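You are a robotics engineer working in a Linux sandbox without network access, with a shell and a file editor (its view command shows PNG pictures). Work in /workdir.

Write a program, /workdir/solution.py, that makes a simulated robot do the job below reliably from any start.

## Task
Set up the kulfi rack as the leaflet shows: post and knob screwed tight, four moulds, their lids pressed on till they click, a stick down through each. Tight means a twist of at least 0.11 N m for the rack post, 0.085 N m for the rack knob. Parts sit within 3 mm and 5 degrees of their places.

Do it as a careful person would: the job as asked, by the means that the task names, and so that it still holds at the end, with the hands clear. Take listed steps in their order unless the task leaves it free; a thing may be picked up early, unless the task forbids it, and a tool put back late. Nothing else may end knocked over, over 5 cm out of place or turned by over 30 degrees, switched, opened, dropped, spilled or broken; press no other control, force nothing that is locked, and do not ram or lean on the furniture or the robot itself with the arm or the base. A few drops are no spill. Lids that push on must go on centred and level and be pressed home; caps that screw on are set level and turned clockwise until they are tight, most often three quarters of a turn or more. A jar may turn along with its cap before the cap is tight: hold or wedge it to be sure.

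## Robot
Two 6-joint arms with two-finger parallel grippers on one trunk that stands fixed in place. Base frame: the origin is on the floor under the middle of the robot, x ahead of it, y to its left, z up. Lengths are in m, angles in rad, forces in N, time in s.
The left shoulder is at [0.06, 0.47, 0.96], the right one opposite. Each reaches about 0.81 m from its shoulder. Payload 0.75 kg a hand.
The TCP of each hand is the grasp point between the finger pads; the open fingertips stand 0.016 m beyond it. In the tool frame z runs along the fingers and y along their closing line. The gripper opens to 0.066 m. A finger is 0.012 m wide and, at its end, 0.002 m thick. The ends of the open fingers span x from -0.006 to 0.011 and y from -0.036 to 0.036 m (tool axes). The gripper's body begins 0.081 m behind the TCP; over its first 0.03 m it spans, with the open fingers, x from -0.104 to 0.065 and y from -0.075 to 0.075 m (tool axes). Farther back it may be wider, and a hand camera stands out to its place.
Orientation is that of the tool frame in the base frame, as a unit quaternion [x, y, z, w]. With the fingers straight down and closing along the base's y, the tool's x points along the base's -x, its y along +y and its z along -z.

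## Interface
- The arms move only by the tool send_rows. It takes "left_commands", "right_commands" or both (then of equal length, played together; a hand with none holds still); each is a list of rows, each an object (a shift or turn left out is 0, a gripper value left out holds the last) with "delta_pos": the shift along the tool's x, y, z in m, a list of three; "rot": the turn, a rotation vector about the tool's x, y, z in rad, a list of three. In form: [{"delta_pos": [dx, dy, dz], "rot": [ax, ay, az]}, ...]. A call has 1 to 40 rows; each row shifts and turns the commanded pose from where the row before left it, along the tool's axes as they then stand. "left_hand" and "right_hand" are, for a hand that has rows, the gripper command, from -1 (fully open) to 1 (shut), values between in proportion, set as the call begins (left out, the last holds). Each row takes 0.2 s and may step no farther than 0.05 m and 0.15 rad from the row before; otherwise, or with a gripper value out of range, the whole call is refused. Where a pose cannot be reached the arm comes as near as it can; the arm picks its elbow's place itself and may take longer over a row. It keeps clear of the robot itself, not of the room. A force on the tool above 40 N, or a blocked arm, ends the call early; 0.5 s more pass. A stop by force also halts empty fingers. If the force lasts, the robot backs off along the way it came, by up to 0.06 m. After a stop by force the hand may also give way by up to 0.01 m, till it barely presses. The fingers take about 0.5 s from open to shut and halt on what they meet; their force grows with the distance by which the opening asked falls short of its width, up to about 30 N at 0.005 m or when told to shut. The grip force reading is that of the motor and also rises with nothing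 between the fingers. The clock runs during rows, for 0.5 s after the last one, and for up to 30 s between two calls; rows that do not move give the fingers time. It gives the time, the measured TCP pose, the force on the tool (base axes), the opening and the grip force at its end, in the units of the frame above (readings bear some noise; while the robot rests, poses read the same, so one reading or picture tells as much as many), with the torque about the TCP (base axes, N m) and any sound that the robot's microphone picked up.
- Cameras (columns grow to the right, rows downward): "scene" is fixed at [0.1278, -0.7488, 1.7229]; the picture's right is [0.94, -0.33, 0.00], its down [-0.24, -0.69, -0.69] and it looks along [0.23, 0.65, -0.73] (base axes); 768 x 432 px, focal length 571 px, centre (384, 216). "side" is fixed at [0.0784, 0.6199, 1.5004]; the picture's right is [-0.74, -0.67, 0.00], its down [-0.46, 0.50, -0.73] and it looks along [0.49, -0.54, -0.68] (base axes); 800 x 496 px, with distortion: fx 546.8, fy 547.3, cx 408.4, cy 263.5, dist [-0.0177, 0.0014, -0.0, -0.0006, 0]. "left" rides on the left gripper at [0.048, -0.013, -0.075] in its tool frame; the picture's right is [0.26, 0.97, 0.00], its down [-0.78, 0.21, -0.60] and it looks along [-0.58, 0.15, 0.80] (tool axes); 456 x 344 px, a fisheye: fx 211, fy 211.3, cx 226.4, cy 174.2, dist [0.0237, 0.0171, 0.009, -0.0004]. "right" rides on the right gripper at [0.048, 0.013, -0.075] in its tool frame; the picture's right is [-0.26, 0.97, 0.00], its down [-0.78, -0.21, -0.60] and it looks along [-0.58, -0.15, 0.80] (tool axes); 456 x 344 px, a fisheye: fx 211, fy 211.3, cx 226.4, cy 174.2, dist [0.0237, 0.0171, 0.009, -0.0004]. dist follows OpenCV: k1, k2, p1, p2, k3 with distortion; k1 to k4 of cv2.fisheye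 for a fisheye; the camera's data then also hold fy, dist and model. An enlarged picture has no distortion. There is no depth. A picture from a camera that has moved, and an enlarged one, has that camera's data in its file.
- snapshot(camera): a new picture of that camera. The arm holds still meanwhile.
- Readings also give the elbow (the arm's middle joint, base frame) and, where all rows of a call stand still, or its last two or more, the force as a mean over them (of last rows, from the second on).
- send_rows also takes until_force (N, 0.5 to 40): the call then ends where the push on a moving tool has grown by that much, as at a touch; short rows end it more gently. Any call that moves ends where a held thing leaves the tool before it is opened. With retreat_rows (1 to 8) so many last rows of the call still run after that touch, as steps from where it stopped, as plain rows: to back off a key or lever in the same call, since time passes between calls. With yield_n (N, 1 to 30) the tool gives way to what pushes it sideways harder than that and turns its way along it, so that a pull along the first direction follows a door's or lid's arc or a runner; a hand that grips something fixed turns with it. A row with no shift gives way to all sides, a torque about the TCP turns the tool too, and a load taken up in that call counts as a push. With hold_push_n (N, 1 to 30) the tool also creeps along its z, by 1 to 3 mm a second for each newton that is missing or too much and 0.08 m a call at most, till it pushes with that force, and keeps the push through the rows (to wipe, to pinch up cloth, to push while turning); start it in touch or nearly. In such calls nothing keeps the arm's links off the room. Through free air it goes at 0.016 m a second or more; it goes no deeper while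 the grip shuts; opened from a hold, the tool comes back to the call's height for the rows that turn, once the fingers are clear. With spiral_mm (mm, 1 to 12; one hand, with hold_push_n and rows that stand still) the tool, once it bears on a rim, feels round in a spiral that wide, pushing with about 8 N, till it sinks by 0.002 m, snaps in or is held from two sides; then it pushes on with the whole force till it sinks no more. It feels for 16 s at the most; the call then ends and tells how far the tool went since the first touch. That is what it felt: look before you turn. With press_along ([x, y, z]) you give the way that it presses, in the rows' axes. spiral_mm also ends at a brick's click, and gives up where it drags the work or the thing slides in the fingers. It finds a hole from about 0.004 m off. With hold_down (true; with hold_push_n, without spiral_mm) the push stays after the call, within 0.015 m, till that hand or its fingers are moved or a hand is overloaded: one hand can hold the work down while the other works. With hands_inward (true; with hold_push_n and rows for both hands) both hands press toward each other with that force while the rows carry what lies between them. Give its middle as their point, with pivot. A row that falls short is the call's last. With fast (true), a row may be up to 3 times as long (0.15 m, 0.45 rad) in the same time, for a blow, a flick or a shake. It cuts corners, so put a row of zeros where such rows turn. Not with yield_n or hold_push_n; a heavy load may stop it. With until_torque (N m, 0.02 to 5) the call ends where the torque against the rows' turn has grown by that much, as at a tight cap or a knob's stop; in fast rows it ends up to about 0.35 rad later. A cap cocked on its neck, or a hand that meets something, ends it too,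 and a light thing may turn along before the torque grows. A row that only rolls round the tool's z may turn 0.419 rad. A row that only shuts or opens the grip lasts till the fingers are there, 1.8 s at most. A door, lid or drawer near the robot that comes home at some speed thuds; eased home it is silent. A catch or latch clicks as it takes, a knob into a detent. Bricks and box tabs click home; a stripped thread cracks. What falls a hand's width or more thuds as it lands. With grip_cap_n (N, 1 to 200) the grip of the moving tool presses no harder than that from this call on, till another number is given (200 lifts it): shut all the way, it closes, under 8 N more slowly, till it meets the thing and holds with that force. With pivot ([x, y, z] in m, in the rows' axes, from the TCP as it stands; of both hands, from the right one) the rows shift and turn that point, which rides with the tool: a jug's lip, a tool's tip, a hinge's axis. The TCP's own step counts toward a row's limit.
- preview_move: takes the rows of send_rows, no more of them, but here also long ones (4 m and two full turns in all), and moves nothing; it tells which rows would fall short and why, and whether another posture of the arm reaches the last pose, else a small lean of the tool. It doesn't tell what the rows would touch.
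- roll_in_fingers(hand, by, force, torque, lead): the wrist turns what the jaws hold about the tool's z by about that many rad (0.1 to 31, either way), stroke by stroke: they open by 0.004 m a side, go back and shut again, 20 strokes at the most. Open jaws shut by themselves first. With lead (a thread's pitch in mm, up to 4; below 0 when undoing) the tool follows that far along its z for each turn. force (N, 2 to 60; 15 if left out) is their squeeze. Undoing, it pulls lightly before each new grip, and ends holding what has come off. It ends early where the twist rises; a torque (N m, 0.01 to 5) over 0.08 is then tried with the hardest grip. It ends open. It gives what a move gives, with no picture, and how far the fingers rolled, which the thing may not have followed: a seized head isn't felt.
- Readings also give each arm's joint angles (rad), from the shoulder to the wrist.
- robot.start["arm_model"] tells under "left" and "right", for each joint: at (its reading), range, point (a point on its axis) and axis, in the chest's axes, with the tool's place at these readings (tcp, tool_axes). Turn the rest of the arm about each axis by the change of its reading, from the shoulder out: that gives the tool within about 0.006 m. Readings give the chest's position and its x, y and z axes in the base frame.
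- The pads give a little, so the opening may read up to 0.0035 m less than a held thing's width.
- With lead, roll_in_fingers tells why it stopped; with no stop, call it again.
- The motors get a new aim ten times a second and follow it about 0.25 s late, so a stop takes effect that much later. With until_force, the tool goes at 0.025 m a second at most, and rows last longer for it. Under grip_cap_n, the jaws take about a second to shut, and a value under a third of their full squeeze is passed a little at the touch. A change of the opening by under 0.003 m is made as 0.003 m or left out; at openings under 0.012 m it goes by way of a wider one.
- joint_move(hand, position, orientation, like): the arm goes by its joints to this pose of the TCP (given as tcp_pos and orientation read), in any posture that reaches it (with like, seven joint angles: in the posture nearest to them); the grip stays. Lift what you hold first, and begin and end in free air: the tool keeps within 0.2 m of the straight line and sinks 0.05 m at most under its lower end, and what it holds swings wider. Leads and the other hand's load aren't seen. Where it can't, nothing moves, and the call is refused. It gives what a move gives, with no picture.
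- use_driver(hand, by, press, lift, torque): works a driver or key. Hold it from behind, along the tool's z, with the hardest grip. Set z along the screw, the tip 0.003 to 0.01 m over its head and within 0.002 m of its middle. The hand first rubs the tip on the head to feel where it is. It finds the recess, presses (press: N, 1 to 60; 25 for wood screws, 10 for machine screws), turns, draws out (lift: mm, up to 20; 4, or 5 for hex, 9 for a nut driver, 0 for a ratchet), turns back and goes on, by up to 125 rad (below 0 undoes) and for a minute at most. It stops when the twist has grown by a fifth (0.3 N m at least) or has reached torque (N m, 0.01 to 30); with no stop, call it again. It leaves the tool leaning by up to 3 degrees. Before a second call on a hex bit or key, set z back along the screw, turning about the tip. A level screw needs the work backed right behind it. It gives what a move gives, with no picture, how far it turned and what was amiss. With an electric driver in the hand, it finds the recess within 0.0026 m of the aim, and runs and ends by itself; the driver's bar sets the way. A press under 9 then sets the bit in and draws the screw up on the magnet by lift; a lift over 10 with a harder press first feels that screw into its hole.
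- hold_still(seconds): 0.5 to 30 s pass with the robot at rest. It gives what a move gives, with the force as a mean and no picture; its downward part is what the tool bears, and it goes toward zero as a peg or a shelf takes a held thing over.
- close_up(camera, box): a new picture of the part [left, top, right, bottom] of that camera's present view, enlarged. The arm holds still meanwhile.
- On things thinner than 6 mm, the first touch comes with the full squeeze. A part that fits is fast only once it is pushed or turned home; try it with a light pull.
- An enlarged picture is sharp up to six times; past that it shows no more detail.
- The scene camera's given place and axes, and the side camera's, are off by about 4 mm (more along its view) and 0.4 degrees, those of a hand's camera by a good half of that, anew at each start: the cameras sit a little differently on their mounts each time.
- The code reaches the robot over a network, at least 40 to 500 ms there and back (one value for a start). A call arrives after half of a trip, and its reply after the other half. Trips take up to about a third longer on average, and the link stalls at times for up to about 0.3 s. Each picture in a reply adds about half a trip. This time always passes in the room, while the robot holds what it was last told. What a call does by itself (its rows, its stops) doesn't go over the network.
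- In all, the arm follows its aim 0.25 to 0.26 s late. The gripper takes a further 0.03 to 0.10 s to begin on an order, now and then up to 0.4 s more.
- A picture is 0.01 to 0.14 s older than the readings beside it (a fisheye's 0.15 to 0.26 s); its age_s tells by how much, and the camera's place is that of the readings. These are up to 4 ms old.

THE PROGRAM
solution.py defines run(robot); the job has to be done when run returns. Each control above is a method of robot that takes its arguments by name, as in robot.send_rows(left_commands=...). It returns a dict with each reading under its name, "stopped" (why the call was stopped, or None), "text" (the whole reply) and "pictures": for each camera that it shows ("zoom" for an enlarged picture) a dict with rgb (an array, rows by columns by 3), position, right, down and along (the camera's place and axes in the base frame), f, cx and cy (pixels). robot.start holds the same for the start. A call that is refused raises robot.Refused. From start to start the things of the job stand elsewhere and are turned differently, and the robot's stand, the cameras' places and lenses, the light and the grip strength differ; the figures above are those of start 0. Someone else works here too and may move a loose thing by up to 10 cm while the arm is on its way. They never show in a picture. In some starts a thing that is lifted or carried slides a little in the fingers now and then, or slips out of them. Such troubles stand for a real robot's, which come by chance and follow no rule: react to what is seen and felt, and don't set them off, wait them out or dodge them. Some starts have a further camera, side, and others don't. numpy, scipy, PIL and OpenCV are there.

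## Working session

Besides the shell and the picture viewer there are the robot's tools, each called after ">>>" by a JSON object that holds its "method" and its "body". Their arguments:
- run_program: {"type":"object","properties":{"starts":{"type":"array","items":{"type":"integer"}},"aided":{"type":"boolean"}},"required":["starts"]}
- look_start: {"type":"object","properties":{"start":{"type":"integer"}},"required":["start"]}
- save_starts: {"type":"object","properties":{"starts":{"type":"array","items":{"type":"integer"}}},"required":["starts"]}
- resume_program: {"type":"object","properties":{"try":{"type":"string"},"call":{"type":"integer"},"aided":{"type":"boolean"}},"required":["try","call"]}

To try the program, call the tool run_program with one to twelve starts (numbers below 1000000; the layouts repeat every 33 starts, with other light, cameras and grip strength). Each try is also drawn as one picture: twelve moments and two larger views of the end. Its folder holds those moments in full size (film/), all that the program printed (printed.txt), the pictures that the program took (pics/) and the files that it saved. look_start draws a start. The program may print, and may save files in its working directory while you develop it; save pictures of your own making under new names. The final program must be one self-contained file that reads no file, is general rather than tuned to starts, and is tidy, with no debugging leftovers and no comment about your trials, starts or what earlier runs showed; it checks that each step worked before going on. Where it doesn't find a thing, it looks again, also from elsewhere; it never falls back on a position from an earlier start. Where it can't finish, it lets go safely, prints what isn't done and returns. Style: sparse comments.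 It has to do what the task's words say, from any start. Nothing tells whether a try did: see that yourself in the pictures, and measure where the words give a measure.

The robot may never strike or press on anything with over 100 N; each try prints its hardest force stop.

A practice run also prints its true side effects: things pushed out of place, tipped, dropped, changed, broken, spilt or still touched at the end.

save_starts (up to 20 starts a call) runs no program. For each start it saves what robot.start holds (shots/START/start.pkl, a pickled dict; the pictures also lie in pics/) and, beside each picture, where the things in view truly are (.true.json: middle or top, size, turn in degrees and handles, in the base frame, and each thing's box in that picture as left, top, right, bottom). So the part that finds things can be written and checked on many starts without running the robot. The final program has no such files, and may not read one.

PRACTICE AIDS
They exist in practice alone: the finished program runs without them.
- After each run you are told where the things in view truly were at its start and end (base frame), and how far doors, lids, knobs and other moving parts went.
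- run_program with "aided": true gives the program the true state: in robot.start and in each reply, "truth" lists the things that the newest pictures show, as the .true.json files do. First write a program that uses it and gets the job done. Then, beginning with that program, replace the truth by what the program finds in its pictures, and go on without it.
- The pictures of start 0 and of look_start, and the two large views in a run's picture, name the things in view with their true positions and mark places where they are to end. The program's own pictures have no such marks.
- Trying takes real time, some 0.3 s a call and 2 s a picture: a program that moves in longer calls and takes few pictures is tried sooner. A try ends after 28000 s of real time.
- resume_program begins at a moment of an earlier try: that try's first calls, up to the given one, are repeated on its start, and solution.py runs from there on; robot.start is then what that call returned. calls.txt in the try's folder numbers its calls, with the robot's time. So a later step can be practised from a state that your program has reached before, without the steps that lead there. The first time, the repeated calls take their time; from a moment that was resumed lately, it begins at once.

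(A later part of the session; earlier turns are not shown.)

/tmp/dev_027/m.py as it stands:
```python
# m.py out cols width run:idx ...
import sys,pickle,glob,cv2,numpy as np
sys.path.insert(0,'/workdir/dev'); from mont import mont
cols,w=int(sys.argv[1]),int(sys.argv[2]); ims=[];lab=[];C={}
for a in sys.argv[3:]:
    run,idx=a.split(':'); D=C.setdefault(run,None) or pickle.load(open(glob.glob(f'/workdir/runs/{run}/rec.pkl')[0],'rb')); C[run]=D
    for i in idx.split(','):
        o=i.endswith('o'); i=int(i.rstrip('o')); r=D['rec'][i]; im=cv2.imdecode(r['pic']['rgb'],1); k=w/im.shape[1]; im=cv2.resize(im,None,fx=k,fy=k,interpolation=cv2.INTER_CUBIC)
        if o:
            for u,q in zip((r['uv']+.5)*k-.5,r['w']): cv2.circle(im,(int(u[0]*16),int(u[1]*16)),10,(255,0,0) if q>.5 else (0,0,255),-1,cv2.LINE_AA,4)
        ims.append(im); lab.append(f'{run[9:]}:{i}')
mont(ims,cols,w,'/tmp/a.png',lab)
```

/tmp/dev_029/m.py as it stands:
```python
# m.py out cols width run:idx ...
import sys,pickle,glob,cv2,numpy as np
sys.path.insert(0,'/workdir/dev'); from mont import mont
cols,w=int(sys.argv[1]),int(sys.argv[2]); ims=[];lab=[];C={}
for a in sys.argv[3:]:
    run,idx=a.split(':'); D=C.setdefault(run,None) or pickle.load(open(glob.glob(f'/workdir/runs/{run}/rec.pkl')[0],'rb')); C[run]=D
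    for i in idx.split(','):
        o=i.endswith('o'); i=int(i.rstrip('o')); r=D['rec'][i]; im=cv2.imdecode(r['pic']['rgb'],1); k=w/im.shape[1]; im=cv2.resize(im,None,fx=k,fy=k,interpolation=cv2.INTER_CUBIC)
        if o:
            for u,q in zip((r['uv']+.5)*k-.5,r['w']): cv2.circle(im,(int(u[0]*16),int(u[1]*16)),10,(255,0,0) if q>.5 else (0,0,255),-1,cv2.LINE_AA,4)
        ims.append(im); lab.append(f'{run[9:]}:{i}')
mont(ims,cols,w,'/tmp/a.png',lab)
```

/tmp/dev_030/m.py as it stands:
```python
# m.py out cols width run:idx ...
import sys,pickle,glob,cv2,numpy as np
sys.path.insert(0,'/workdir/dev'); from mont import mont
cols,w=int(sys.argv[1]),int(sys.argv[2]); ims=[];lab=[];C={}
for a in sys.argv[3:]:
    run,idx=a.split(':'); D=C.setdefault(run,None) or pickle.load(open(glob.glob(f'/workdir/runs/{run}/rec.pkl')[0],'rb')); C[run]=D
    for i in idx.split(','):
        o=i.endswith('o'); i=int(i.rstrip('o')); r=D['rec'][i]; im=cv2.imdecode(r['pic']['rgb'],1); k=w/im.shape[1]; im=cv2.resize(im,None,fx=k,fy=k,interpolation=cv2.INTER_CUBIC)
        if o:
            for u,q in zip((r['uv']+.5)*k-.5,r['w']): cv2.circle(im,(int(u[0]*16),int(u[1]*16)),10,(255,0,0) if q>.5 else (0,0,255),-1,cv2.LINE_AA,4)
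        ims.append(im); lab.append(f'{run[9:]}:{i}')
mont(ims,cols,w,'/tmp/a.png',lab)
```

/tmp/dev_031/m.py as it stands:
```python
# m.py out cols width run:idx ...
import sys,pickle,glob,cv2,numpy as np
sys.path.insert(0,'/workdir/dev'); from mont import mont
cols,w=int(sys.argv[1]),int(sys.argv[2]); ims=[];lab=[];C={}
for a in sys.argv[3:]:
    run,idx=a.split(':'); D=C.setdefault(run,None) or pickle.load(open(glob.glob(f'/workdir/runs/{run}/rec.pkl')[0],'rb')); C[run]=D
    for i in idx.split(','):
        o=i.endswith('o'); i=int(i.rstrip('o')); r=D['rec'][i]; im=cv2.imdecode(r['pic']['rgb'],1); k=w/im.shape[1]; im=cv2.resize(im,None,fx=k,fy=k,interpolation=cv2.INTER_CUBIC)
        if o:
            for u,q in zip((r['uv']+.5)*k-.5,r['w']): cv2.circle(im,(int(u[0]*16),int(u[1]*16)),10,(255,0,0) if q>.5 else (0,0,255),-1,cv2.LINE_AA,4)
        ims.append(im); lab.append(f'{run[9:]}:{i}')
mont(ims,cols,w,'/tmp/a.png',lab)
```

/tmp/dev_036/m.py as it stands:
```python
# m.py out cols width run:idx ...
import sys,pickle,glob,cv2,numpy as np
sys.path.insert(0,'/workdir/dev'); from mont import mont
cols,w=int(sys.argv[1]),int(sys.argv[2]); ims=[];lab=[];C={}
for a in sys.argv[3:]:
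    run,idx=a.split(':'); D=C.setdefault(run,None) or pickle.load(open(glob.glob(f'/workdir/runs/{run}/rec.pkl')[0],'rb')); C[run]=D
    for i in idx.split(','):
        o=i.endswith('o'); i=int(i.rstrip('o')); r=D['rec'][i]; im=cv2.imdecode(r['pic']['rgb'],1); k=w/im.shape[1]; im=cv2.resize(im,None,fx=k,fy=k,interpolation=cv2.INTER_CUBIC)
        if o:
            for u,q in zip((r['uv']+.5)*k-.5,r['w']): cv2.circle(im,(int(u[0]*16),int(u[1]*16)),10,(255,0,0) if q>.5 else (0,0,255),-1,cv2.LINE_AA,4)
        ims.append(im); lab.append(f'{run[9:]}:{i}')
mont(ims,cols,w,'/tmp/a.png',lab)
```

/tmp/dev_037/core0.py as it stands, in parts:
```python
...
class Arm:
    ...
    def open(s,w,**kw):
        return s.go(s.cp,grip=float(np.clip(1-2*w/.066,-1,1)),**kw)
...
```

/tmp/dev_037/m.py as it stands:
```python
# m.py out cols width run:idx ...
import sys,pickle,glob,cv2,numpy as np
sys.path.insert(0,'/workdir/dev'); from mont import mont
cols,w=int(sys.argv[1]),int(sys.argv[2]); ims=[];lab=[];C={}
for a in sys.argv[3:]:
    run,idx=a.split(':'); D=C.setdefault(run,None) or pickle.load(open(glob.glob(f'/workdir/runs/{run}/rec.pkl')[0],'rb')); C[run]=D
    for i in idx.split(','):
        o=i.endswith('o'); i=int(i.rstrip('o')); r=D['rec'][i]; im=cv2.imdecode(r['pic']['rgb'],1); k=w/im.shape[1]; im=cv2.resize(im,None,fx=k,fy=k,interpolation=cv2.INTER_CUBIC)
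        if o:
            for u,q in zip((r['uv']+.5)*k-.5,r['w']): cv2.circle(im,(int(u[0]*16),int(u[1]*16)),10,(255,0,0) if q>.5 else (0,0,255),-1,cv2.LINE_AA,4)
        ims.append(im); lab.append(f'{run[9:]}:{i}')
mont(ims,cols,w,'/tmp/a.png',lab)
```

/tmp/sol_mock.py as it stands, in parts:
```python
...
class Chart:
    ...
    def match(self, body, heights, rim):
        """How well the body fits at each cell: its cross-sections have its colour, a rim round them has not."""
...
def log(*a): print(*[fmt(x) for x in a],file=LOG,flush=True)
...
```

View /tmp/a.png

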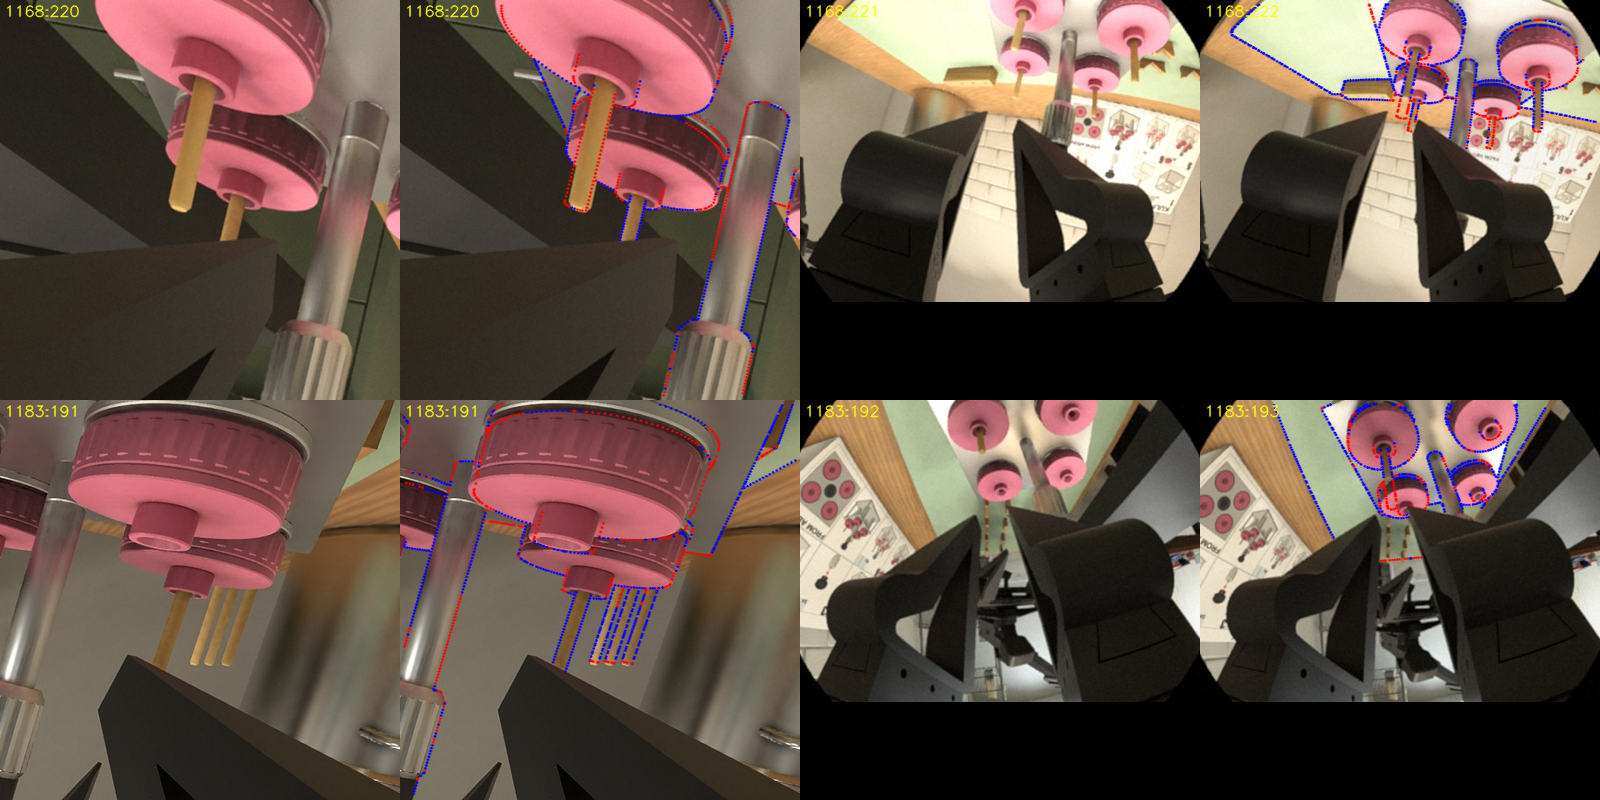

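```bash
cd /workdir; cat dev/off.py; f=$(ls runs/037_start1162*/log.txt); awk '/## lid 4/{p=1} p' $f | grep -vE "^ \. " | sed -E 's/ z\[-?0.0 -?0.0 1.0\]//g' | cut -c1-170 | head -90
```

```text
import sys,pickle,json,glob,os,time; os.makedirs('/tmp/off',exist_ok=True); os.chdir('/tmp/off')
exec(compile(open('/workdir/solution.py').read(),'/workdir/solution.py','exec'))
np.set_printoptions(suppress=True,precision=3,linewidth=200)
class R0:
    Refused=KeyError
    def __init__(s,n): s.start=pickle.load(open(f'/workdir/shots/{n%33}/start.pkl','rb'))
def job(n):
    J=Job(R0(n)); th={}
    for f in glob.glob(f'/workdir/shots/{n%33}/pics/*.true.json'):
        for t in json.load(open(f))['things']: th[(t['name'],tuple(t['centre']))]=t
    T=list(th.values()); B=[t for t in T if t['name']=='green parts board'][0]['centre']; J.board.pose=B=Pose([B[0],B[1],.742])
    J.rack.pose,J.rack.lost=B@Pose([.05,0,0]),False
    for kind,seats in STORES.items():
        for p,s in zip([p for p in J.parts if p.name==kind],seats): p.pose,p.lost=B@s,False
    L=J.unused(Lid)
    for t in T:
        c=np.array(t['centre'])
        if t['name']=='rack knob': J.parts[1].pose,J.parts[1].lost=Pose([c[0],c[1],.742]),False
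        if t['name']=='mould lid': R=rot(Y*np.radians(t['tilt'])); p=L.pop(); p.pose,p.lost=Pose(c-.011*R[:,2],R),False
    return J

_L=log
def log(*a): print(*[fmt(x) for x in a])
def rec(run): return pickle.load(open(glob.glob(f'/workdir/runs/{run}'+('' if run.endswith('/') else '*/')+'rec.pkl')[0],'rb'))
def vw(r): return View({**r['pic'],'rgb':cv2.imdecode(r['pic']['rgb'],1)[...,::-1]})
def sight(r):
    H=[Body(n,fingers(r['op']) if n=='fingers' else fingers(.05)[:2] if n=='tips' else LINK if n=='forearm' else fingers(.05)[2:],Pose(p,R)) for n,p,R in r['bodies'] if n in('fingers','tips','hand','forearm')]
    return Sight(vw(r),Pose(*r['eye']),H)
def state(D,i):
    class Q: start=D['start']; Refused=KeyError
    J=Job(Q); free=list(J.parts)
    for n,p,R in D['rec'][i]['bodies']:
        if n=='board': J.board.pose=Pose(p,R)
        if n=='rack': J.rack.pose,J.rack.lost=Pose(p,R),False; J.spot=p
        for q in free:
            if q.name==n:
                q.pose,q.lost=Pose(p,R),False; free.remove(q)
                for h in HOLES+[(0,0)]:
                    if np.linalg.norm(J.seat(type(q),h).p-p)<.006: q.ride(J.rack); q.hole=h
                break
    return J
def overlay(J,s,parts,w=456):
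    sys.path.insert(0,'/workdir/dev'); im=np.clip(s.view.rgb,0,255).astype(np.uint8)[...,::-1]; k=w/im.shape[1]; im=cv2.resize(im,None,fx=k,fy=k,interpolation=cv2.INTER_CUBIC)
    B=J.things()+s.hands; o=Outline(s.view,s.camera,B,[B.index(p) for p in parts if p in B],1) if any(p in B for p in parts) else None
    for u in ((o.uv+.5)*k-.5 if o else []): cv2.circle(im,(int(u[0]*16),int(u[1]*16)),12,(255,0,0),-1,cv2.LINE_AA,4)
    return im
sys.path.insert(0,'/workdir/dev'); from mont import mont
## lid 4 t 771 cpu 70
uncover inf 0.839 stick
## clear stick <[582.6 -336.6 742.0] z[0.002 0.002 1.0]> right <[356.6 77.7 742.0]> 0.455
  go miss [2 0 1 3 5 5] q [0 0.87 0.97 0.71 1.36 -1.75]
pic 159 r  [0.8 -2.5 -1.3] [-0.1 0.3 0] 636 0.7 (stick <[583.8 -336.2 741.9] z[-0.001 -0.007 1.0]> 64 0.72)
pic 160 r  [-0.7 0 -0.1] [-0.1 0 -0.1] 642 0.66 (stick <[583.5 -336.2 741.9] z[-0.004 -0.012 1.0]> 67 0.67)
at grasp [0.4 0.1 -0.4 -3.4 -7.4 -0.1]
pic 161 r  [-0.8 -0.7 -0.6] [0 0.1 -0.1] 707 0.69 (stick <[584.0 -334.0 800.6] z[-0.011 -0.018 1.0]> 83 0.76)
  go miss [-2 0 2 0 -1 -3] q [-0.21 -0.3 1.92 0.01 1.34 -0.04]
  go miss [0 -2 0 -3 8 10] q [1.21 0.84 1.04 -0.61 0.79 1.01]
pic 162 r  [1.3 3.3 0.6] [0 0.1 0] 422 0.74 (stick <[359.5 83.0 791.0] z[-0.012 0.0 1.0]> 94 0.79)
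pic 163 r  [-0.2 1.1 0.7] [-0.2 0.1 0] 371 0.7
  refine 1 stick <[582.9 -336.6 742.0]> (0)
  refine 1 stick <[353.7 76.7 742.1] z[0.221 0.254 0.942]> (0.11 0.64 0.63 0.62 0.59 0.57 0.58 0.58 0.42 0.47 0.61 0.4 0.12 0.11 0.13 0.1 0.1 0.12 0.59)
plan Lid right 0.839 ((1.9 r))
  go miss [2 2 1 -3 13 -1] q [0.22 1.14 0.67 -0.04 1.17 0.23]
pic 164 r  [-0.5 -2.1 0.5] [0.2 0.4 0.2] 440 0.67 (lid <[648.1 -344.4 742.9] z[-0.001 -0.0 1.0]> 104 0.67)
  refine 1 lid <[648.1 -344.4 742.2]> (0.67)
pic 165 r  [-0.6 -0.3 -0.1] [0 -0.1 0.1] 424 0.62 (lid <[648.2 -344.3 742.5]> 111 0.64)
at grasp [0.9 -0.1 0.8 1.5 -8.2 -2.3]
pic 166 r  [-0.6 -2.5 -0.3] [0.1 -0.1 0.2] 438 0.7 (lid <[646.1 -345.1 800.9] z[0.016 0.004 1.0]> 92 0.75)
  go miss [0 -2 3 5 7 14] q [1 0.39 1.62 -0.12 0.96 0.59]
pic 167 r  [0.5 2.9 2] [-0.2 0.5 -0.1] 820 0.71 (lid <[301.9 -121.2 887.4] z[-0.022 -0.015 1.0]> 89 0.81)
watch left True False
  go miss [-1 -1 1 -6 5 1] q [-0.78 0.77 1.16 -0.96 1.04 1.61]
pic 168 l  [-0.7 0.5 1.4] [0.2 -0.1 -0.2] 812 0.7
pic 169 l zoom [1 1 1] [-0.1 0 0] 266 0.59
pic 170 r  [0.4 0.3 0.7] [0 0.1 -0.1] 362 0.76 (lid <[316.9 -116.9 870.2] z[-0.005 -0.001 1.0]> 95 0.78)
pic 171 l zoom [-0.1 -0.3 -0.3] [-0.1 0 0] 369 0.6 (lid <[317.2 -116.5 871.2] z[0.002 0.013 1.0]> 140 0.6)
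over [0.7 2.1 17.3] [0.002 0.013 1]
pic 172 r  [0.1 0.4 0.5] [0 0 -0.1] 364 0.77 (lid <[316.4 -117.5 864.7] z[0.004 0.014 1.0]> 97 0.8)
pic 173 l zoom [0 -0.1 -0.2] [0 0 0] 346 0.63 (lid <[317.0 -117.0 864.9] z[0.003 0.014 1.0]> 139 0.61)
over [0.5 1.7 11] [0.003 0.014 1]
pic 174 r  [-0.4 0 0.6] [0 0 -0.1] 360 0.78 (lid <[316.2 -117.9 862.2] z[0.004 0.015 1.0]> 94 0.81)
pic 175 l zoom [0 0 -0.1] [0 0 0] 336 0.64 (lid <[316.8 -117.3 862.1] z[0.003 0.015 1.0]> 143 0.62)
over [0.2 1.3 8.2] [0.003 0.015 1]
pic 176 r  [0 0 0.4] [0 0 -0.1] 364 0.78 (lid <[316.5 -117.4 859.6] z[0.002 0.014 1.0]> 91 0.8)
pic 177 l zoom [-0.3 -0.1 0] [0 0 0] 327 0.65 (lid <[317.1 -116.7 859.2] z[0.001 0.012 1.0]> 143 0.64)
over [0.62 1.92 5.39] [0.001 0.012 1]
over [0.81 0.71 2.73] [0.007 0.011 1]
  dip 2.27 [1.84 0.01 -1.63]
  dip 5.63 [2.24 0.57 -4.92]
  dip 8 [2.3 0.8 -8.1]
pic 178 r  [-0.3 0.5 0.6] [0 0 -0.1] 368 0.76 (lid <[317.9 -117.8 846.8] z[-0.003 0.015 1.0]> 94 0.81)
pic 179 l zoom [-0.1 -0.3 -0.1] [0 0 0] 294 0.6 (lid <[318.8 -117.2 846.3] z[0.004 0.014 1.0]> 142 0.65)
enter [2.3 1.4 -7.6] [0.004 0.014 1]
  dip 8 [1.9 1 -8.5]
pic 180 r  [-0.1 0 0.2] [0 0 -0.1] 369 0.77 (lid <[317.8 -117.9 846.4] z[0.002 0.013 1.0]> 94 0.81)
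pic 181 l zoom [-0.1 -0.3 -0.1] [0 0 0] 291 0.59 (lid <[318.6 -117.3 845.8] z[0.006 0.007 1.0]> 140 0.64)
enter [2.1 1.3 -8.1] [0.006 0.007 1]
snap 27 [1.61 0.4 0.78]
pic 182 l zoom [0.6 0.2 0] [0.1 0 0] 714 0.64 (rack <[366.2 -93.0 743.5] z[-0.006 -0.007 1.0]> 87 0.66) (lid <[319.2 -117.2 844.1] z[-0.001 -0.005 1.0]> 175 0.63)
left at <[1.2 -1.3 0.7] z[0.003 -0.004 1.0]> 0.633
## stick 1 t 867 cpu 80
plan Stick right 0.0228 ((1.2 l) (1.8 l) (1.8 l) (1.2 r) (1 r) (2 r) (1 r))
  go miss [-1 -1 -2 7 1 -5] q [-1.06 0.53 1.54 0.69 0.93 -1.85]
pic 183 l  [-0.8 -0.2 -0.6] [0.1 0 0] 269 0.82 (stick <[356.6 75.8 742.3] z[0.233 0.278 0.932]> 76 0.74)
pic 184 l  [-0.2 -0.7 0.6] [0.2 -0.1 0] 311 0.79 (stick <[356.4 75.0 742.2] z[0.227 0.271 0.935]> 100 0.8)
at grasp [-0.12 1.55 -0.76 4.34 5.3 2.28]
pic 185 l  [0.2 0 -0.7] [0 0 0] 281 0.83 (stick <[353.9 77.4 798.7] z[0.239 0.261 0.935]> 94 0.82)
  go miss [5 -1 5 -6 13 -4] q [0.21 -0.3 1.92 -0.01 1.34 0.04]
  go miss [0 2 -3 7 7 4] q [-0.85 0.74 0.92 -0.58 0.77 0.79]
pic 186 l  [0.5 -1.2 0.4] [0 0 0] 395 0.78 (stick <[428.2 -67.2 903.7] z[-0.019 0.012 1.0]> 89 0.76)
watch right True False
  go miss [-1 1 2 -6 15 -2] q [0.45 0.28 1.88 1.14 0.73 -1.73]
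pic 187 r  [0.5 0.1 1.6] [-0.2 0.3 -0.2] 515 0.65
pic 188 r zoom [1.4 2.5 0] [0 0 0] 194 0.66
pic 189 l  [0 0 0] [0 0 0] 91 0.84 (stick <[413.4 -68.0 883.5] z[-0.017 0.001 1.0]> 91 0.81)
pic 190 r zoom [0.1 0.1 -0.2] [0 0 0] 259 0.6 (stick <[412.2 -64.4 882.4] z[0.002 -0.049 0.999]> 58 0.44)
over [-1.3 5.3 15.8] [0.002 -0.049 0.999]
pic 191 l  [0 0 0] [0 0 0] 97 0.79 (stick <[411.4 -68.5 878.2] z[0.001 -0.005 1.0]> 97 0.76)
pic 192 r zoom [0 0 -0.1] [0 0 0] 271 0.63 (stick <[411.4 -68.4 878.0] z[0.002 -0.008 1.0]> 70 0.59)
over [-2 1.3 11.4] [0.002 -0.008 1]
pic 193 l  [0 0 0] [0 0 0] 96 0.79 (stick <[413.3 -68.0 875.2] z[-0.004 -0.005 1.0]> 96 0.76)
pic 194 r zoom [0.1 0.6 0] [0 0 0] 274 0.6 (stick <[413.4 -68.0 874.8] z[0.0 -0.011 1.0]> 74 0.53)
over [0 1.7 8.2] [0 -0.011 1]
pic 195 l  [0 0 0] [0 0 0] 96 0.78 (stick <[413.7 -69.1 875.0] z[-0.004 -0.009 1.0]> 96 0.75)
pic 196 r zoom [0.1 -0.1 -0.1] [0 0 0] 275 0.61 (stick <[413.7 -68.7 875.3] z[-0.004 -0.009 1.0]> 74 0.53)
over [0.2 0.9 8.7] [-0.004 -0.009 1]
over [-0.86 -1 3.38] [0.008 -0.013 1]
  dip 1.62 [-1.4 0.24 -2.88]
  dip 6.88 [-0.91 -1.72 -3.83]
  dip 14 [0.73 -4.34 -4.04]
  dip 14 [0.04 -3.62 -3.86]
pic 197 l  [0 0 0] [0 0 0] 94 0.79 (stick <[411.9 -71.2 862.4] z[0.003 0.004 1.0]> 94 0.75)
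pic 198 r zoom [-0.1 -0.1 -0.1] [0 0 0] 270 0.64 (stick <[410.8 -68.0 862.8] z[0.012 -0.02 1.0]> 82 0.56)
enter [-2.61 1.66 -3.78] [0.012 -0.02 1]
  dip 14 [-0.63 -1.35 -3.82]
  dip 14 [-0.05 -2.28 -3.9]
  dip 14 [-0.32 -2.9 -3.84]
```

```bash
cd /workdir; python3 dev/m.py 4 400 037_start1162:186o,189o,196o,197,198o,210,211o,224o; f=$(ls runs/037_start1162*/log.txt); awk '/## stick 1/{p=1} p' $f | grep -E "^(pic .* l  |TROUBLE|enter|watch|plan)" | sed -E 's/ z\[-?0.0 -?0.0 1.0\]//g' | cut -c1-110 | awk '/TROUBLE|enter|watch|plan/{print prev; print} {prev=$0}' | grep -E "^(TROUBLE|enter|plan|pic)" | head -64
```

```text
plan Stick right 0.0228 ((1.2 l) (1.8 l) (1.8 l) (1.2 r) (1 r) (2 r) (1 r))
pic 186 l  [0.5 -1.2 0.4] [0 0 0] 395 0.78 (stick <[428.2 -67.2 903.7] z[-0.019 0.012 1.0]> 89 0.76)
pic 197 l  [0 0 0] [0 0 0] 94 0.79 (stick <[411.9 -71.2 862.4] z[0.003 0.004 1.0]> 94 0.75)
enter [-2.61 1.66 -3.78] [0.012 -0.02 1]
pic 199 l  [0 0 0] [0 0 0] 97 0.79 (stick <[411.6 -69.8 862.5] z[-0.007 0.008 1.0]> 97 0.76)
enter [-2.3 1.52 -4.11] [-0.001 -0.007 1]
enter [-2.3 1.52 -4.11] [-0.001 -0.007 1]
TROUBLE the stick did not go in
TROUBLE the stick did not go in
plan Stick left 0 ((1 l) (1 l) (1 l))
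pic 201 l  [-0.1 -0.6 0.5] [0 0.1 0] 403 0.74 (stick <[424.5 -60.6 900.8] z[-0.006 -0.005 1.0]> 97 0.72)
pic 210 l  [0 0 0] [0 0 0] 95 0.78 (stick <[413.2 -69.6 864.4] z[-0.011 0.004 1.0]> 95 0.75)
enter [-0.01 2.23 -1.73] [-0.01 -0.012 1]
pic 212 l  [0 0 0] [0 0 0] 96 0.78 (stick <[412.7 -70.1 864.6] z[-0.013 -0.016 1.0]> 96 0.75)
enter [-0.33 -0.02 -2.18] [-0.013 -0.022 1]
enter [-0.33 -0.02 -2.18] [-0.013 -0.022 1]
TROUBLE the stick did not go in
TROUBLE the stick did not go in
plan Stick left 0 ((1 l) (1 l) (1 l))
pic 214 l  [-0.1 -0.2 0.2] [0 0.1 0] 380 0.75 (stick <[424.3 -60.0 901.4] z[-0.004 -0.007 1.0]> 88 0.71)
pic 223 l  [0 0 0] [0 0 0] 93 0.82 (stick <[413.5 -70.9 866.5] z[-0.002 0.027 1.0]> 93 0.78)
enter [-0.24 5.06 1.62] [-0.001 0.011 1]
enter [-0.24 5.06 1.62] [-0.001 0.011 1]
TROUBLE the stick did not go in
TROUBLE the stick did not go in
plan Stick left 0 ((1 l) (1 l) (1 l))
pic 225 l  [0 -0.3 0.3] [0 0 0] 387 0.78 (stick <[427.2 -66.5 900.3] z[-0.011 0.025 1.0]> 90 0.77)
pic 236 l  [0.5 0.6 -0.1] [0 0 0] 101 0.76 (stick <[411.5 -67.0 862.6] z[-0.003 -0.004 1.0]> 94 0.73)
enter [-0.8 8.3 -2.7] [-0.002 -0.028 1]
enter [-0.8 8.3 -2.7] [-0.002 -0.028 1]
TROUBLE the stick did not go in
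TROUBLE the stick did not go in
plan Stick left 0 ((1 l) (1 l) (1 l))
pic 238 l  [-0.2 -0.3 0.4] [0 0.1 0] 390 0.75 (stick <[425.4 -61.3 903.4] z[-0.005 0.007 1.0]> 90 0.75)
pic 250 l  [0 0 0] [0 0 0] 95 0.77 (stick <[411.6 -72.2 867.2] z[0.005 0.014 1.0]> 95 0.74)
enter [-0.71 -4.25 1.73] [0.007 0.025 1]
enter [-0.71 -4.25 1.73] [0.007 0.025 1]
TROUBLE the stick did not go in
TROUBLE the stick did not go in
plan Stick left 0 ((1 l) (1 l) (1.1 l))
pic 252 l  [-0.1 0.1 0.4] [0 0 0] 409 0.74 (stick <[424.8 -59.9 899.9] z[-0.015 -0.011 1.0]> 92 0.74)
pic 263 l  [0 0 0] [0 0 0] 97 0.78 (stick <[412.1 -70.0 869.4] z[-0.002 -0.003 1.0]> 97 0.75)
enter [-1.29 1.06 2.93] [-0.001 -0.015 1]
pic 265 l  [0 0 0] [0 0 0] 96 0.78 (stick <[413.2 -69.9 869.3] z[-0.008 0.009 1.0]> 96 0.75)
enter [-0.28 2.11 2.4] [-0.007 -0.01 1]
enter [-0.28 2.11 2.4] [-0.007 -0.01 1]
TROUBLE the stick did not go in
TROUBLE the stick did not go in
plan Stick left 0 ((1.1 l) (1 l) (1 l))
pic 267 l  [-0.2 0.4 0.6] [0 0.1 0] 358 0.76 (stick <[425.5 -59.9 900.7] z[-0.003 -0.003 1.0]> 92 0.74)
pic 278 l  [0 0 0] [0 0 0] 94 0.78 (stick <[411.8 -70.2 869.2] z[0.006 0.002 1.0]> 94 0.75)
enter [-1.48 -0.04 3.04] [0.005 0.002 1]
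pic 280 l  [0 0 0] [0 0 0] 96 0.79 (stick <[411.3 -69.2 869.6] z[-0.005 -0.007 1.0]> 96 0.76)
enter [-1.74 -0.4 3.25] [-0.005 -0.005 1]
enter [-1.74 -0.4 3.25] [-0.005 -0.005 1]
TROUBLE the stick did not go in
TROUBLE the stick did not go in
plan Stick left 0 ((1.1 l) (1 l) (1 l))
pic 282 l  [-0.1 -0.3 0.4] [0 0 0] 376 0.76 (stick <[422.7 -57.3 896.4] z[0.005 -0.024 1.0]> 94 0.72)
pic 293 l  [0 0 0] [0 0 0] 93 0.79 (stick <[411.0 -67.9 850.3] z[-0.006 0.01 1.0]> 93 0.76)
enter [-2.3 0.4 -16.7] [-0.006 0.018 1]
enter [-2.3 0.4 -16.7] [-0.006 0.018 1]
plan Stick right 0.0228 ((1.2 r) (1 r) (1 r))
plan Stick right 0.0228 ((1.2 r) (1 r) (1 r))
```

View /tmp/a.png

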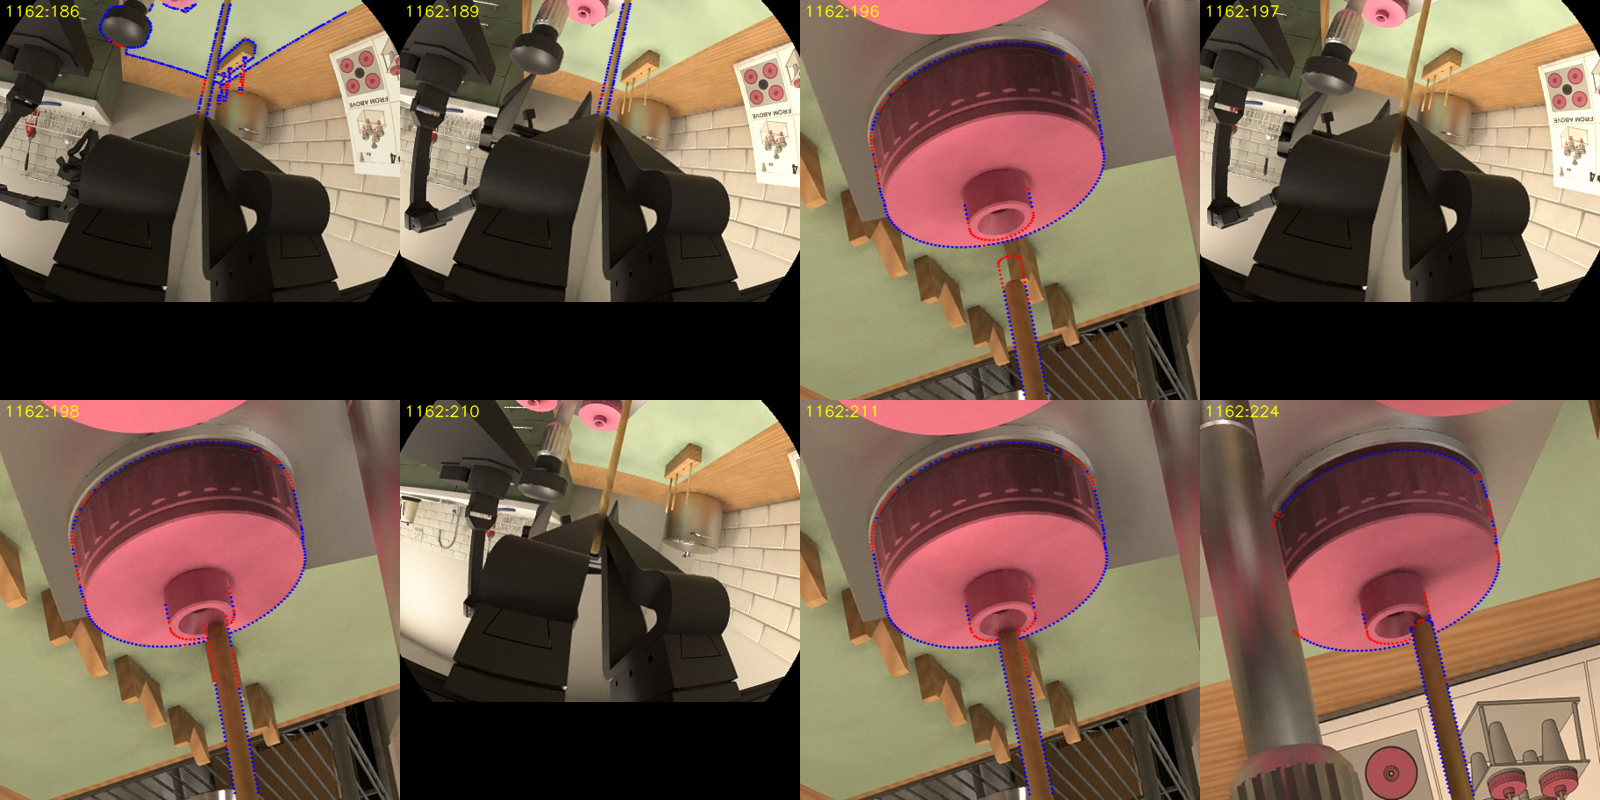

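```bash
cd /workdir; cat > dev/bl.py <<'E'
import sys,glob,re
rows=[]
for run in sys.argv[1:]:
  for f in sorted(glob.glob(f'/workdir/runs/{run}*/log.txt')):
    L=open(f).read().split('\n'); cur=None; own=None; step=''
    for i,l in enumerate(L):
        if l.startswith('## '): step=l
        m=re.match(r'pic \d+ ([lr])  \[.*?\] \[.*?\] (\d+) [\d.]+ \((stick|lid|post|knob) <.*?> (\d+) ',l)
        if m: own=(m[1],m[3],int(m[2])-int(m[4]))
        if l.startswith('over') and cur is None and own: cur=own
        if cur and (l.startswith('TROUBLE') or l.startswith('left at')):
            rows.append((f.split('/')[3],*cur,'did not go' in l, l[:30])); cur=None
import collections
C=collections.defaultdict(lambda:[0,0,set()])
for r in rows:
    k=(r[2],r[1],'blind' if r[3]<15 else 'part' if r[3]<50 else 'sees'); C[k][0]+=1; C[k][1]+=r[4]
    if r[4]: C[k][2].add(r[0])
for k in sorted(C): print(k,C[k][:2],sorted(C[k][2]))
E
python3 dev/bl.py 031 036 037
```

```text
('knob', 'l', 'sees') [110, 0] []
('knob', 'r', 'sees') [51, 1] ['037_start1163']
('lid', 'l', 'sees') [5, 0] []
('lid', 'r', 'sees') [130, 6] ['031_start1091', '031_start1098', '031_start1104', '036_start1160', '037_start1178', '037_start1181']
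('post', 'l', 'sees') [13, 0] []
('post', 'r', 'sees') [19, 0] []
('stick', 'l', 'blind') [17, 7] ['037_start1162']
('stick', 'l', 'part') [1, 0] []
('stick', 'r', 'blind') [39, 9] ['031_start1091', '031_start1112', '036_start1174', '037_start1181']
('stick', 'r', 'part') [16, 1] ['037_start1157']
('stick', 'r', 'sees') [72, 0] []
```

```bash
cd /workdir; cat dev/plan.py; grep -n "class Sight" -A32 dev/vis.py
```

```text
# ---------------------------------------------------------------- planning

class Room:
    """What a hand has to keep clear of; the fingertips may come close to the things in floor."""

    def __init__(self, bodies, floor):
        self.all, self.floor = Obstacles(bodies), Obstacles([b for b in bodies if b in floor])
        self.rest = Obstacles([b for b in bodies if b not in floor])

    def gap(self, arm, pose, opening, least=.002):
        tips, *hand = arm.bodies(pose, opening)
        gap = self.all.gap(hand, .014, least)
        if gap > least:
            gap = min(self.rest.gap([tips], gap, least), self.floor.gap([tips], .006) + .0085)
        return gap

    def best(self, arm, poses, opening, lifts=(0, .02, .05), extra=lambda pose: 0, limit=np.inf):
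        """The cheapest of the poses, counting the way down to it, and its cost."""
        strains = [max(arm.strain(pose.lifted(h)) for h in (lifts[0], lifts[-1])) + extra(pose) for pose in poses]
        found = None
        for i in np.argsort(strains):
            cost = strains[i]
            for h in lifts:
                if cost < limit:
                    gap = self.gap(arm, poses[i].lifted(h), opening)
                    cost = max(cost, strains[i] + beyond(-gap, -.014, .005) if gap > .003 else np.inf)
            if cost < limit:
                found, limit = poses[i], cost
        return found, limit if found else np.inf


def route(arm, goal, bodies, opening):
    """Joint angles on a free way to the goal."""
    obstacles, ends = Obstacles(bodies), (arm.pose, goal)
    first, last = (arm.joints(pose)[0] for pose in ends)

    def gap(pose, least=-1):
        load = [arm.part.at(pose @ arm.part.local)] if arm.part else []
        return obstacles.gap(arm.bodies(pose, opening) + load, .045, least)

    spare = [gap(pose) - .003 for pose in ends]
    lift, fold, rng = np.eye(6)[1], np.array([0, -1, 1.2, 0, 0, 0]), np.random.default_rng(len(arm.shunned))
    ways = [(first - a * lift, last - b * lift)
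            for a, b in ((0, 0), (.08, .08), (0, .16), (.16, 0), (.16, .16), (.28, .28))]
    ways += [(first - a * lift, first - a * lift + b * fold, last - a * lift + b * fold, last - a * lift)
             for a in (.1, .25) for b in (.3, .6)]
    backs = [[arm.joints(end.shifted(d))[0] for d in (Z * .05 - end.z * .05, Z * .12 - end.z * .1)] for end in ends]
    ways += [(a, b) for a in backs[0] for b in backs[1]] + [(*backs[0], *backs[1][::-1])]
    for a, b, share in rng.uniform(0, [.3, .3, 1], (25, 3)):
        middle = first + share * (last - first) - .3 * lift + rng.normal(0, [.25, .2, .3, .2, .3, .2])
        middle = np.clip(middle, [-2, -.9, .3, -2.7, .25, -2.8], [2, 1.3, 2.5, 2.7, 2.05, 2.8])
        ways.append((first - a * lift, middle, last - b * lift))
    ways = [way for way in ways if all(q[2] >= min(first[2], last[2], .5) for q in way)]
    for (margin, growth), way in product(((.04, .3), (.02, .15), (.01, .03))[not arm.part:], ways):
        path = arm.sweep(first, *way, last)
        for q in sorted(path, key=lambda q: rng.random()):
            pose = arm.chain(q)[0]
            need = min(margin, *(s + growth * np.linalg.norm(pose.p - end.p) for s, end in zip(spare, ends)))
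            if gap(pose, need) < need:
                break
        else:
            return path
    log('no way', spare, obstacles.nearest, first, last)  #D
    return None
438:class Sight(namedtuple('Sight', 'view camera hands')):
439-    """A view with its camera's pose and the robot's own parts as they stood."""
440-
441-    def find(self, P, bodies, steep=-1):
442-        """Which of the points are in sight, with the sine of the look down at them at least steep, and their pixels."""
443-        uv, way = self.view.px(self.camera.inv @ P), P - self.camera.p
444-        i = np.flatnonzero(self.view.shows(uv) & (unit(way) @ -Z > steep))
445-        i = i[cast(bodies + self.hands, self.camera.p, unit(way[i]))[0] > np.linalg.norm(way[i], axis=1)]
446-        return i, uv[i]
447-
448-
449-class Chart:
450-    """A grid over the bench on which the colours in some sights are gathered; the known bodies hide parts of it."""
451-
452-    def __init__(self, sights, bodies, origin, xs, ys, cell=.003, steep=.4):
453-        self.sights, self.bodies, self.layers = sights, bodies, {}
454-        self.cell, self.origin, self.steep = cell, origin, steep
455-        self.grid = np.stack(np.meshgrid(np.arange(*xs, cell), np.arange(*ys, cell), [0.], indexing='ij'), -1)[:, :, 0]
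456-
457-    def layer(self, height, stuff):
458-        """The likeness to a material at that height, and whether it could be seen."""
459-        if (height, stuff) not in self.layers:
460-            P = self.origin @ (self.grid.reshape(-1, 3) + Z * height)
461-            total, weight = np.zeros((2, len(P)))
462-            for sight in self.sights:
463-                i, uv = sight.find(P, self.bodies, self.steep)
464-                behind = cast(self.bodies + sight.hands, sight.camera.p, unit(P[i] - sight.camera.p))[1]
465-                new = np.linalg.norm(TINT[behind] - TINT[stuff], axis=1) > .06
466-                i, uv = i[new], uv[new]
467-                near = np.linalg.norm(P[i] - sight.camera.p, axis=1) ** -3
468-                total[i] += sight.view.likeness(uv, stuff) * near
469-                weight[i] += near
470-            self.layers[height, stuff] = [a.reshape(self.grid.shape[:2]).astype(np.float32)
```

```bash
cd /workdir; for f in runs/037_*/log.txt; do grep -B1 "^left at" $f | grep -E "refine 1 stick" | sed -E 's/.*> //' | tr '\n' ' '; echo; done; cat dev/mk.sh; cat dev/loose.py; grep -n "class Fit" -A95 dev/vis.py
```

```text
(0.78 0.58 0.49) (0.78 0.66 0.55) (0.65 0.5 0.45) (0.71 0.56 0.5) 
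(0.7 0.49 0.49) (0.72 0.65 0.57) (0.6 0.45 0.37) (0.82 0.62 0.53) 
(0.71 0.56 0.49) (0.63 0.48 0.39) (0.57 0.41 0.34) (0.75 0.6 0.57) 
(0.79 0.62 0.51) (0.82 0.63 0.59) (0.76 0.68 0.64) (0.67 0.53 0.41) 
(0.74 0.61 0.52) (0.76 0.61 0.61) (0.58 0.43 0.35) (0.67 0.68 0.67) (0.76 0.59 0.5) 
(0.58 0.43 0.35) (0.6 0.55 0.42) (0.57 0.41 0.34) (0.62 0.49 0.42) 
(0.71 0.62 0.55) (0.71 0.61 0.56) (0.63 0.46 0.38) (0.69 0.56 0.46) 
(0.74 0.61 0.61) (0.72 0.65 0.47) (0.57 0.46 0.39) (0.7 0.52 0.45) 
(0.56 0.45 0.4) (0.82 0.59 0.51) (0.71 0.56 0.47) (0.69 0.53 0.53) 
(0.64 0.65 0.65) (0.69 0.5 0.47) (0.65 0.48 0.39) (0.64 0.46 0.38) 
(0.74 0.57 0.51) (0.63 0.47 0.43) (0.58 0.42 0.34) (0.72 0.53 0.44) 
(0.65 0.6 0.55) (0.73 0.67 0.59) (0.61 0.44 0.36) (0.85 0.65 0.6) 
cd /workdir; cat dev/vis.py dev/mdl.py dev/arm.py dev/plan.py dev/job.py dev/devlog.py ${1:+dev/$1.py} > solution.py; python3 -m py_compile solution.py
SKIP=set(np.random.default_rng().choice([1,2,3,4],2,replace=False)); LOOSE=[]; AGAIN=[0]
_press=Job.press_home
def press_home(J,arm,pose):
    n=len(J.placed(Lid))+1
    if arm.part and n in SKIP:
        arm.press(pose,4); arm.press(arm.pose,-1.5)
        if not arm.clicked: LOOSE.append(arm.part); log('## HOOK unpressed')
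    else: _press(J,arm,pose)
Job.press_home=press_home
_release=Job.release
def release(J,arm,hole,watched,height=0.):
    if isinstance(arm.part,Stick):
        for lid in [l for l in LOOSE if l.hole==hole]: LOOSE.remove(lid); arm.popped=True; log('## HOOK pop')
    _release(J,arm,hole,watched,height)
Job.release=release
353:class Fit:
354-    """Refines poses against the edges in some shots, each a (view, camera, bodies); a camera is a Body without pieces.
355-
356-    free maps cameras and bodies, carriers first, to matrices whose columns are the twists of one standard deviation.
357-    """
358-
359-    def __init__(self, shots, free, traced):
360-        self.shots, self.free, (_, self.camera, self.bodies) = shots, free, shots[0]
361-        self.traced = [i for i, body in enumerate(self.bodies) if body in traced]
362-        self.origin = {body: body.local for body in free}
363-        ends = np.cumsum([0] + [A.shape[1] for A in free.values()])
364-        self.span = {body: slice(*ends[i:i + 2]) for i, body in enumerate(free)}
365-        self.x, self.cov = np.zeros(ends[-1]), np.eye(ends[-1])
366-        self.search()
367-        for reach, blurs in ((7, (3, 2, 1.5)), (4, (1.5, 1, .8)), (3, (.9, .7, .6))):
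368-            self.trace(reach)
369-            self.settle(blurs)
370-
371-    def place(self, x):
372-        self.x = x
373-        for body, A in self.free.items():
374-            body.local = self.origin[body]
375-            body.pose = body.pose.twisted(A @ x[self.span[body]])
376-
377-    def trace(self, reach):
378-        outlines = [Outline(view, camera.pose, bodies, self.traced, reach) for view, camera, bodies in self.shots]
379-        self.outlines = outlines  #D
380-        P, gain, self.owner, self.score, self.where = (np.concatenate([getattr(outline, name) for outline in outlines])
381-                                                       for name in ('P', 'gain', 'owner', 'score', 'place'))
382-        self.shot = np.repeat(range(len(outlines)), [len(outline.P) for outline in outlines])
383-        self.offsets, self.J = outlines[0].offsets, np.zeros((len(P), len(self.x)))
384-        for body, A in self.free.items():
385-            sign = (np.array([other.follows(body) for other in self.bodies], float)[self.owner]
386-                    - np.array([camera is body for _, camera, _ in self.shots])[self.shot])
387-            self.J[:, self.span[body]] = sign[:, None] * np.c_[gain, np.cross(P - body.pose.p, gain)] @ A
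388-
389-    def search(self):
390-        self.trace(1)
391-        if len(self.J) < 8:
392-            return
393-        spread = np.percentile(np.linalg.norm(self.J, axis=1), 80)
394-        if spread < 1.2:
395-            return
396-        self.trace(int(min(3.5 * spread + 3, 60)))
397-        pick = np.arange(0, len(self.J), 1 + len(self.J) // 400)
398-        J, rng = self.J[pick], np.random.default_rng(0)
399-        mean, cov = np.zeros(len(self.x)), 1.5 * np.eye(len(self.x))
400-        for blur in np.geomspace(max(spread / 3, 1.5), 1.5, 5) / Outline.STEP:
401-            field = gaussian_filter1d(maximum_filter1d(self.score[pick], 2 * int(blur) + 1, axis=1), blur / 2, axis=1)
402-            field[:, [0, -1]] = field.mean(1, keepdims=True)
403-            tries = rng.multivariate_normal(mean, cov, 1500)
404-            cell = np.clip((tries @ J.T - self.offsets[0]) / Outline.STEP + .5, 0, len(self.offsets) - 1).astype(int)
405-            worth = field[np.arange(len(J)), cell].mean(1) - .004 * (tries ** 2).sum(1)
406-            best = tries[np.argsort(-worth)[:40]]
407-            mean, cov = best[:12].mean(0), 1.5 * np.atleast_2d(np.cov(best.T)) + 1e-6 * np.eye(len(mean))
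408-        self.place(mean)
409-
410-    def settle(self, blurs):
411-        step = np.zeros(len(self.x))
412-        for blur in np.repeat(blurs, 3):
413-            miss = self.where - (self.J @ step)[:, None]
414-            w = self.score ** 2 * np.exp(-.5 * (miss / blur) ** 2)
415-            miss = (w * miss).sum(1) / (w.sum(1) + 1e-12)
416-            weight = w.sum(1) / (w.sum(1) + .08)
417-            Jw = self.J.T * weight / (1.6 * blur) ** 2
418-            self.cov = np.linalg.inv(Jw @ self.J + np.eye(len(step)))
419-            step = step + self.cov @ (Jw @ miss - self.x - step)
420-        self.weight = weight
421-        self.miss = miss  #D
422-        self.place(self.x + step)
423-
424-    def seen(self, body):
425-        """The share of the body's outline that the pictures bear out."""
426-        own = self.owner == self.bodies.index(body)
427-        weights = [self.weight[own & (self.shot == i)] for i in range(len(self.shots))]
428-        return np.mean([mine.sum() / (len(mine) + 4) for mine in weights])
429-
430-    def belies(self, body, least):
431-        return (self.owner == self.bodies.index(body)).sum() > 40 and self.seen(body) < least
432-
433-    def covariance(self, body):
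434-        A, s = self.free[body], self.span[body]
435-        return A @ self.cov[s, s] @ A.T
436-
437-
438-class Sight(namedtuple('Sight', 'view camera hands')):
439-    """A view with its camera's pose and the robot's own parts as they stood."""
440-
441-    def find(self, P, bodies, steep=-1):
442-        """Which of the points are in sight, with the sine of the look down at them at least steep, and their pixels."""
443-        uv, way = self.view.px(self.camera.inv @ P), P - self.camera.p
444-        i = np.flatnonzero(self.view.shows(uv) & (unit(way) @ -Z > steep))
445-        i = i[cast(bodies + self.hands, self.camera.p, unit(way[i]))[0] > np.linalg.norm(way[i], axis=1)]
446-        return i, uv[i]
447-
448-
```

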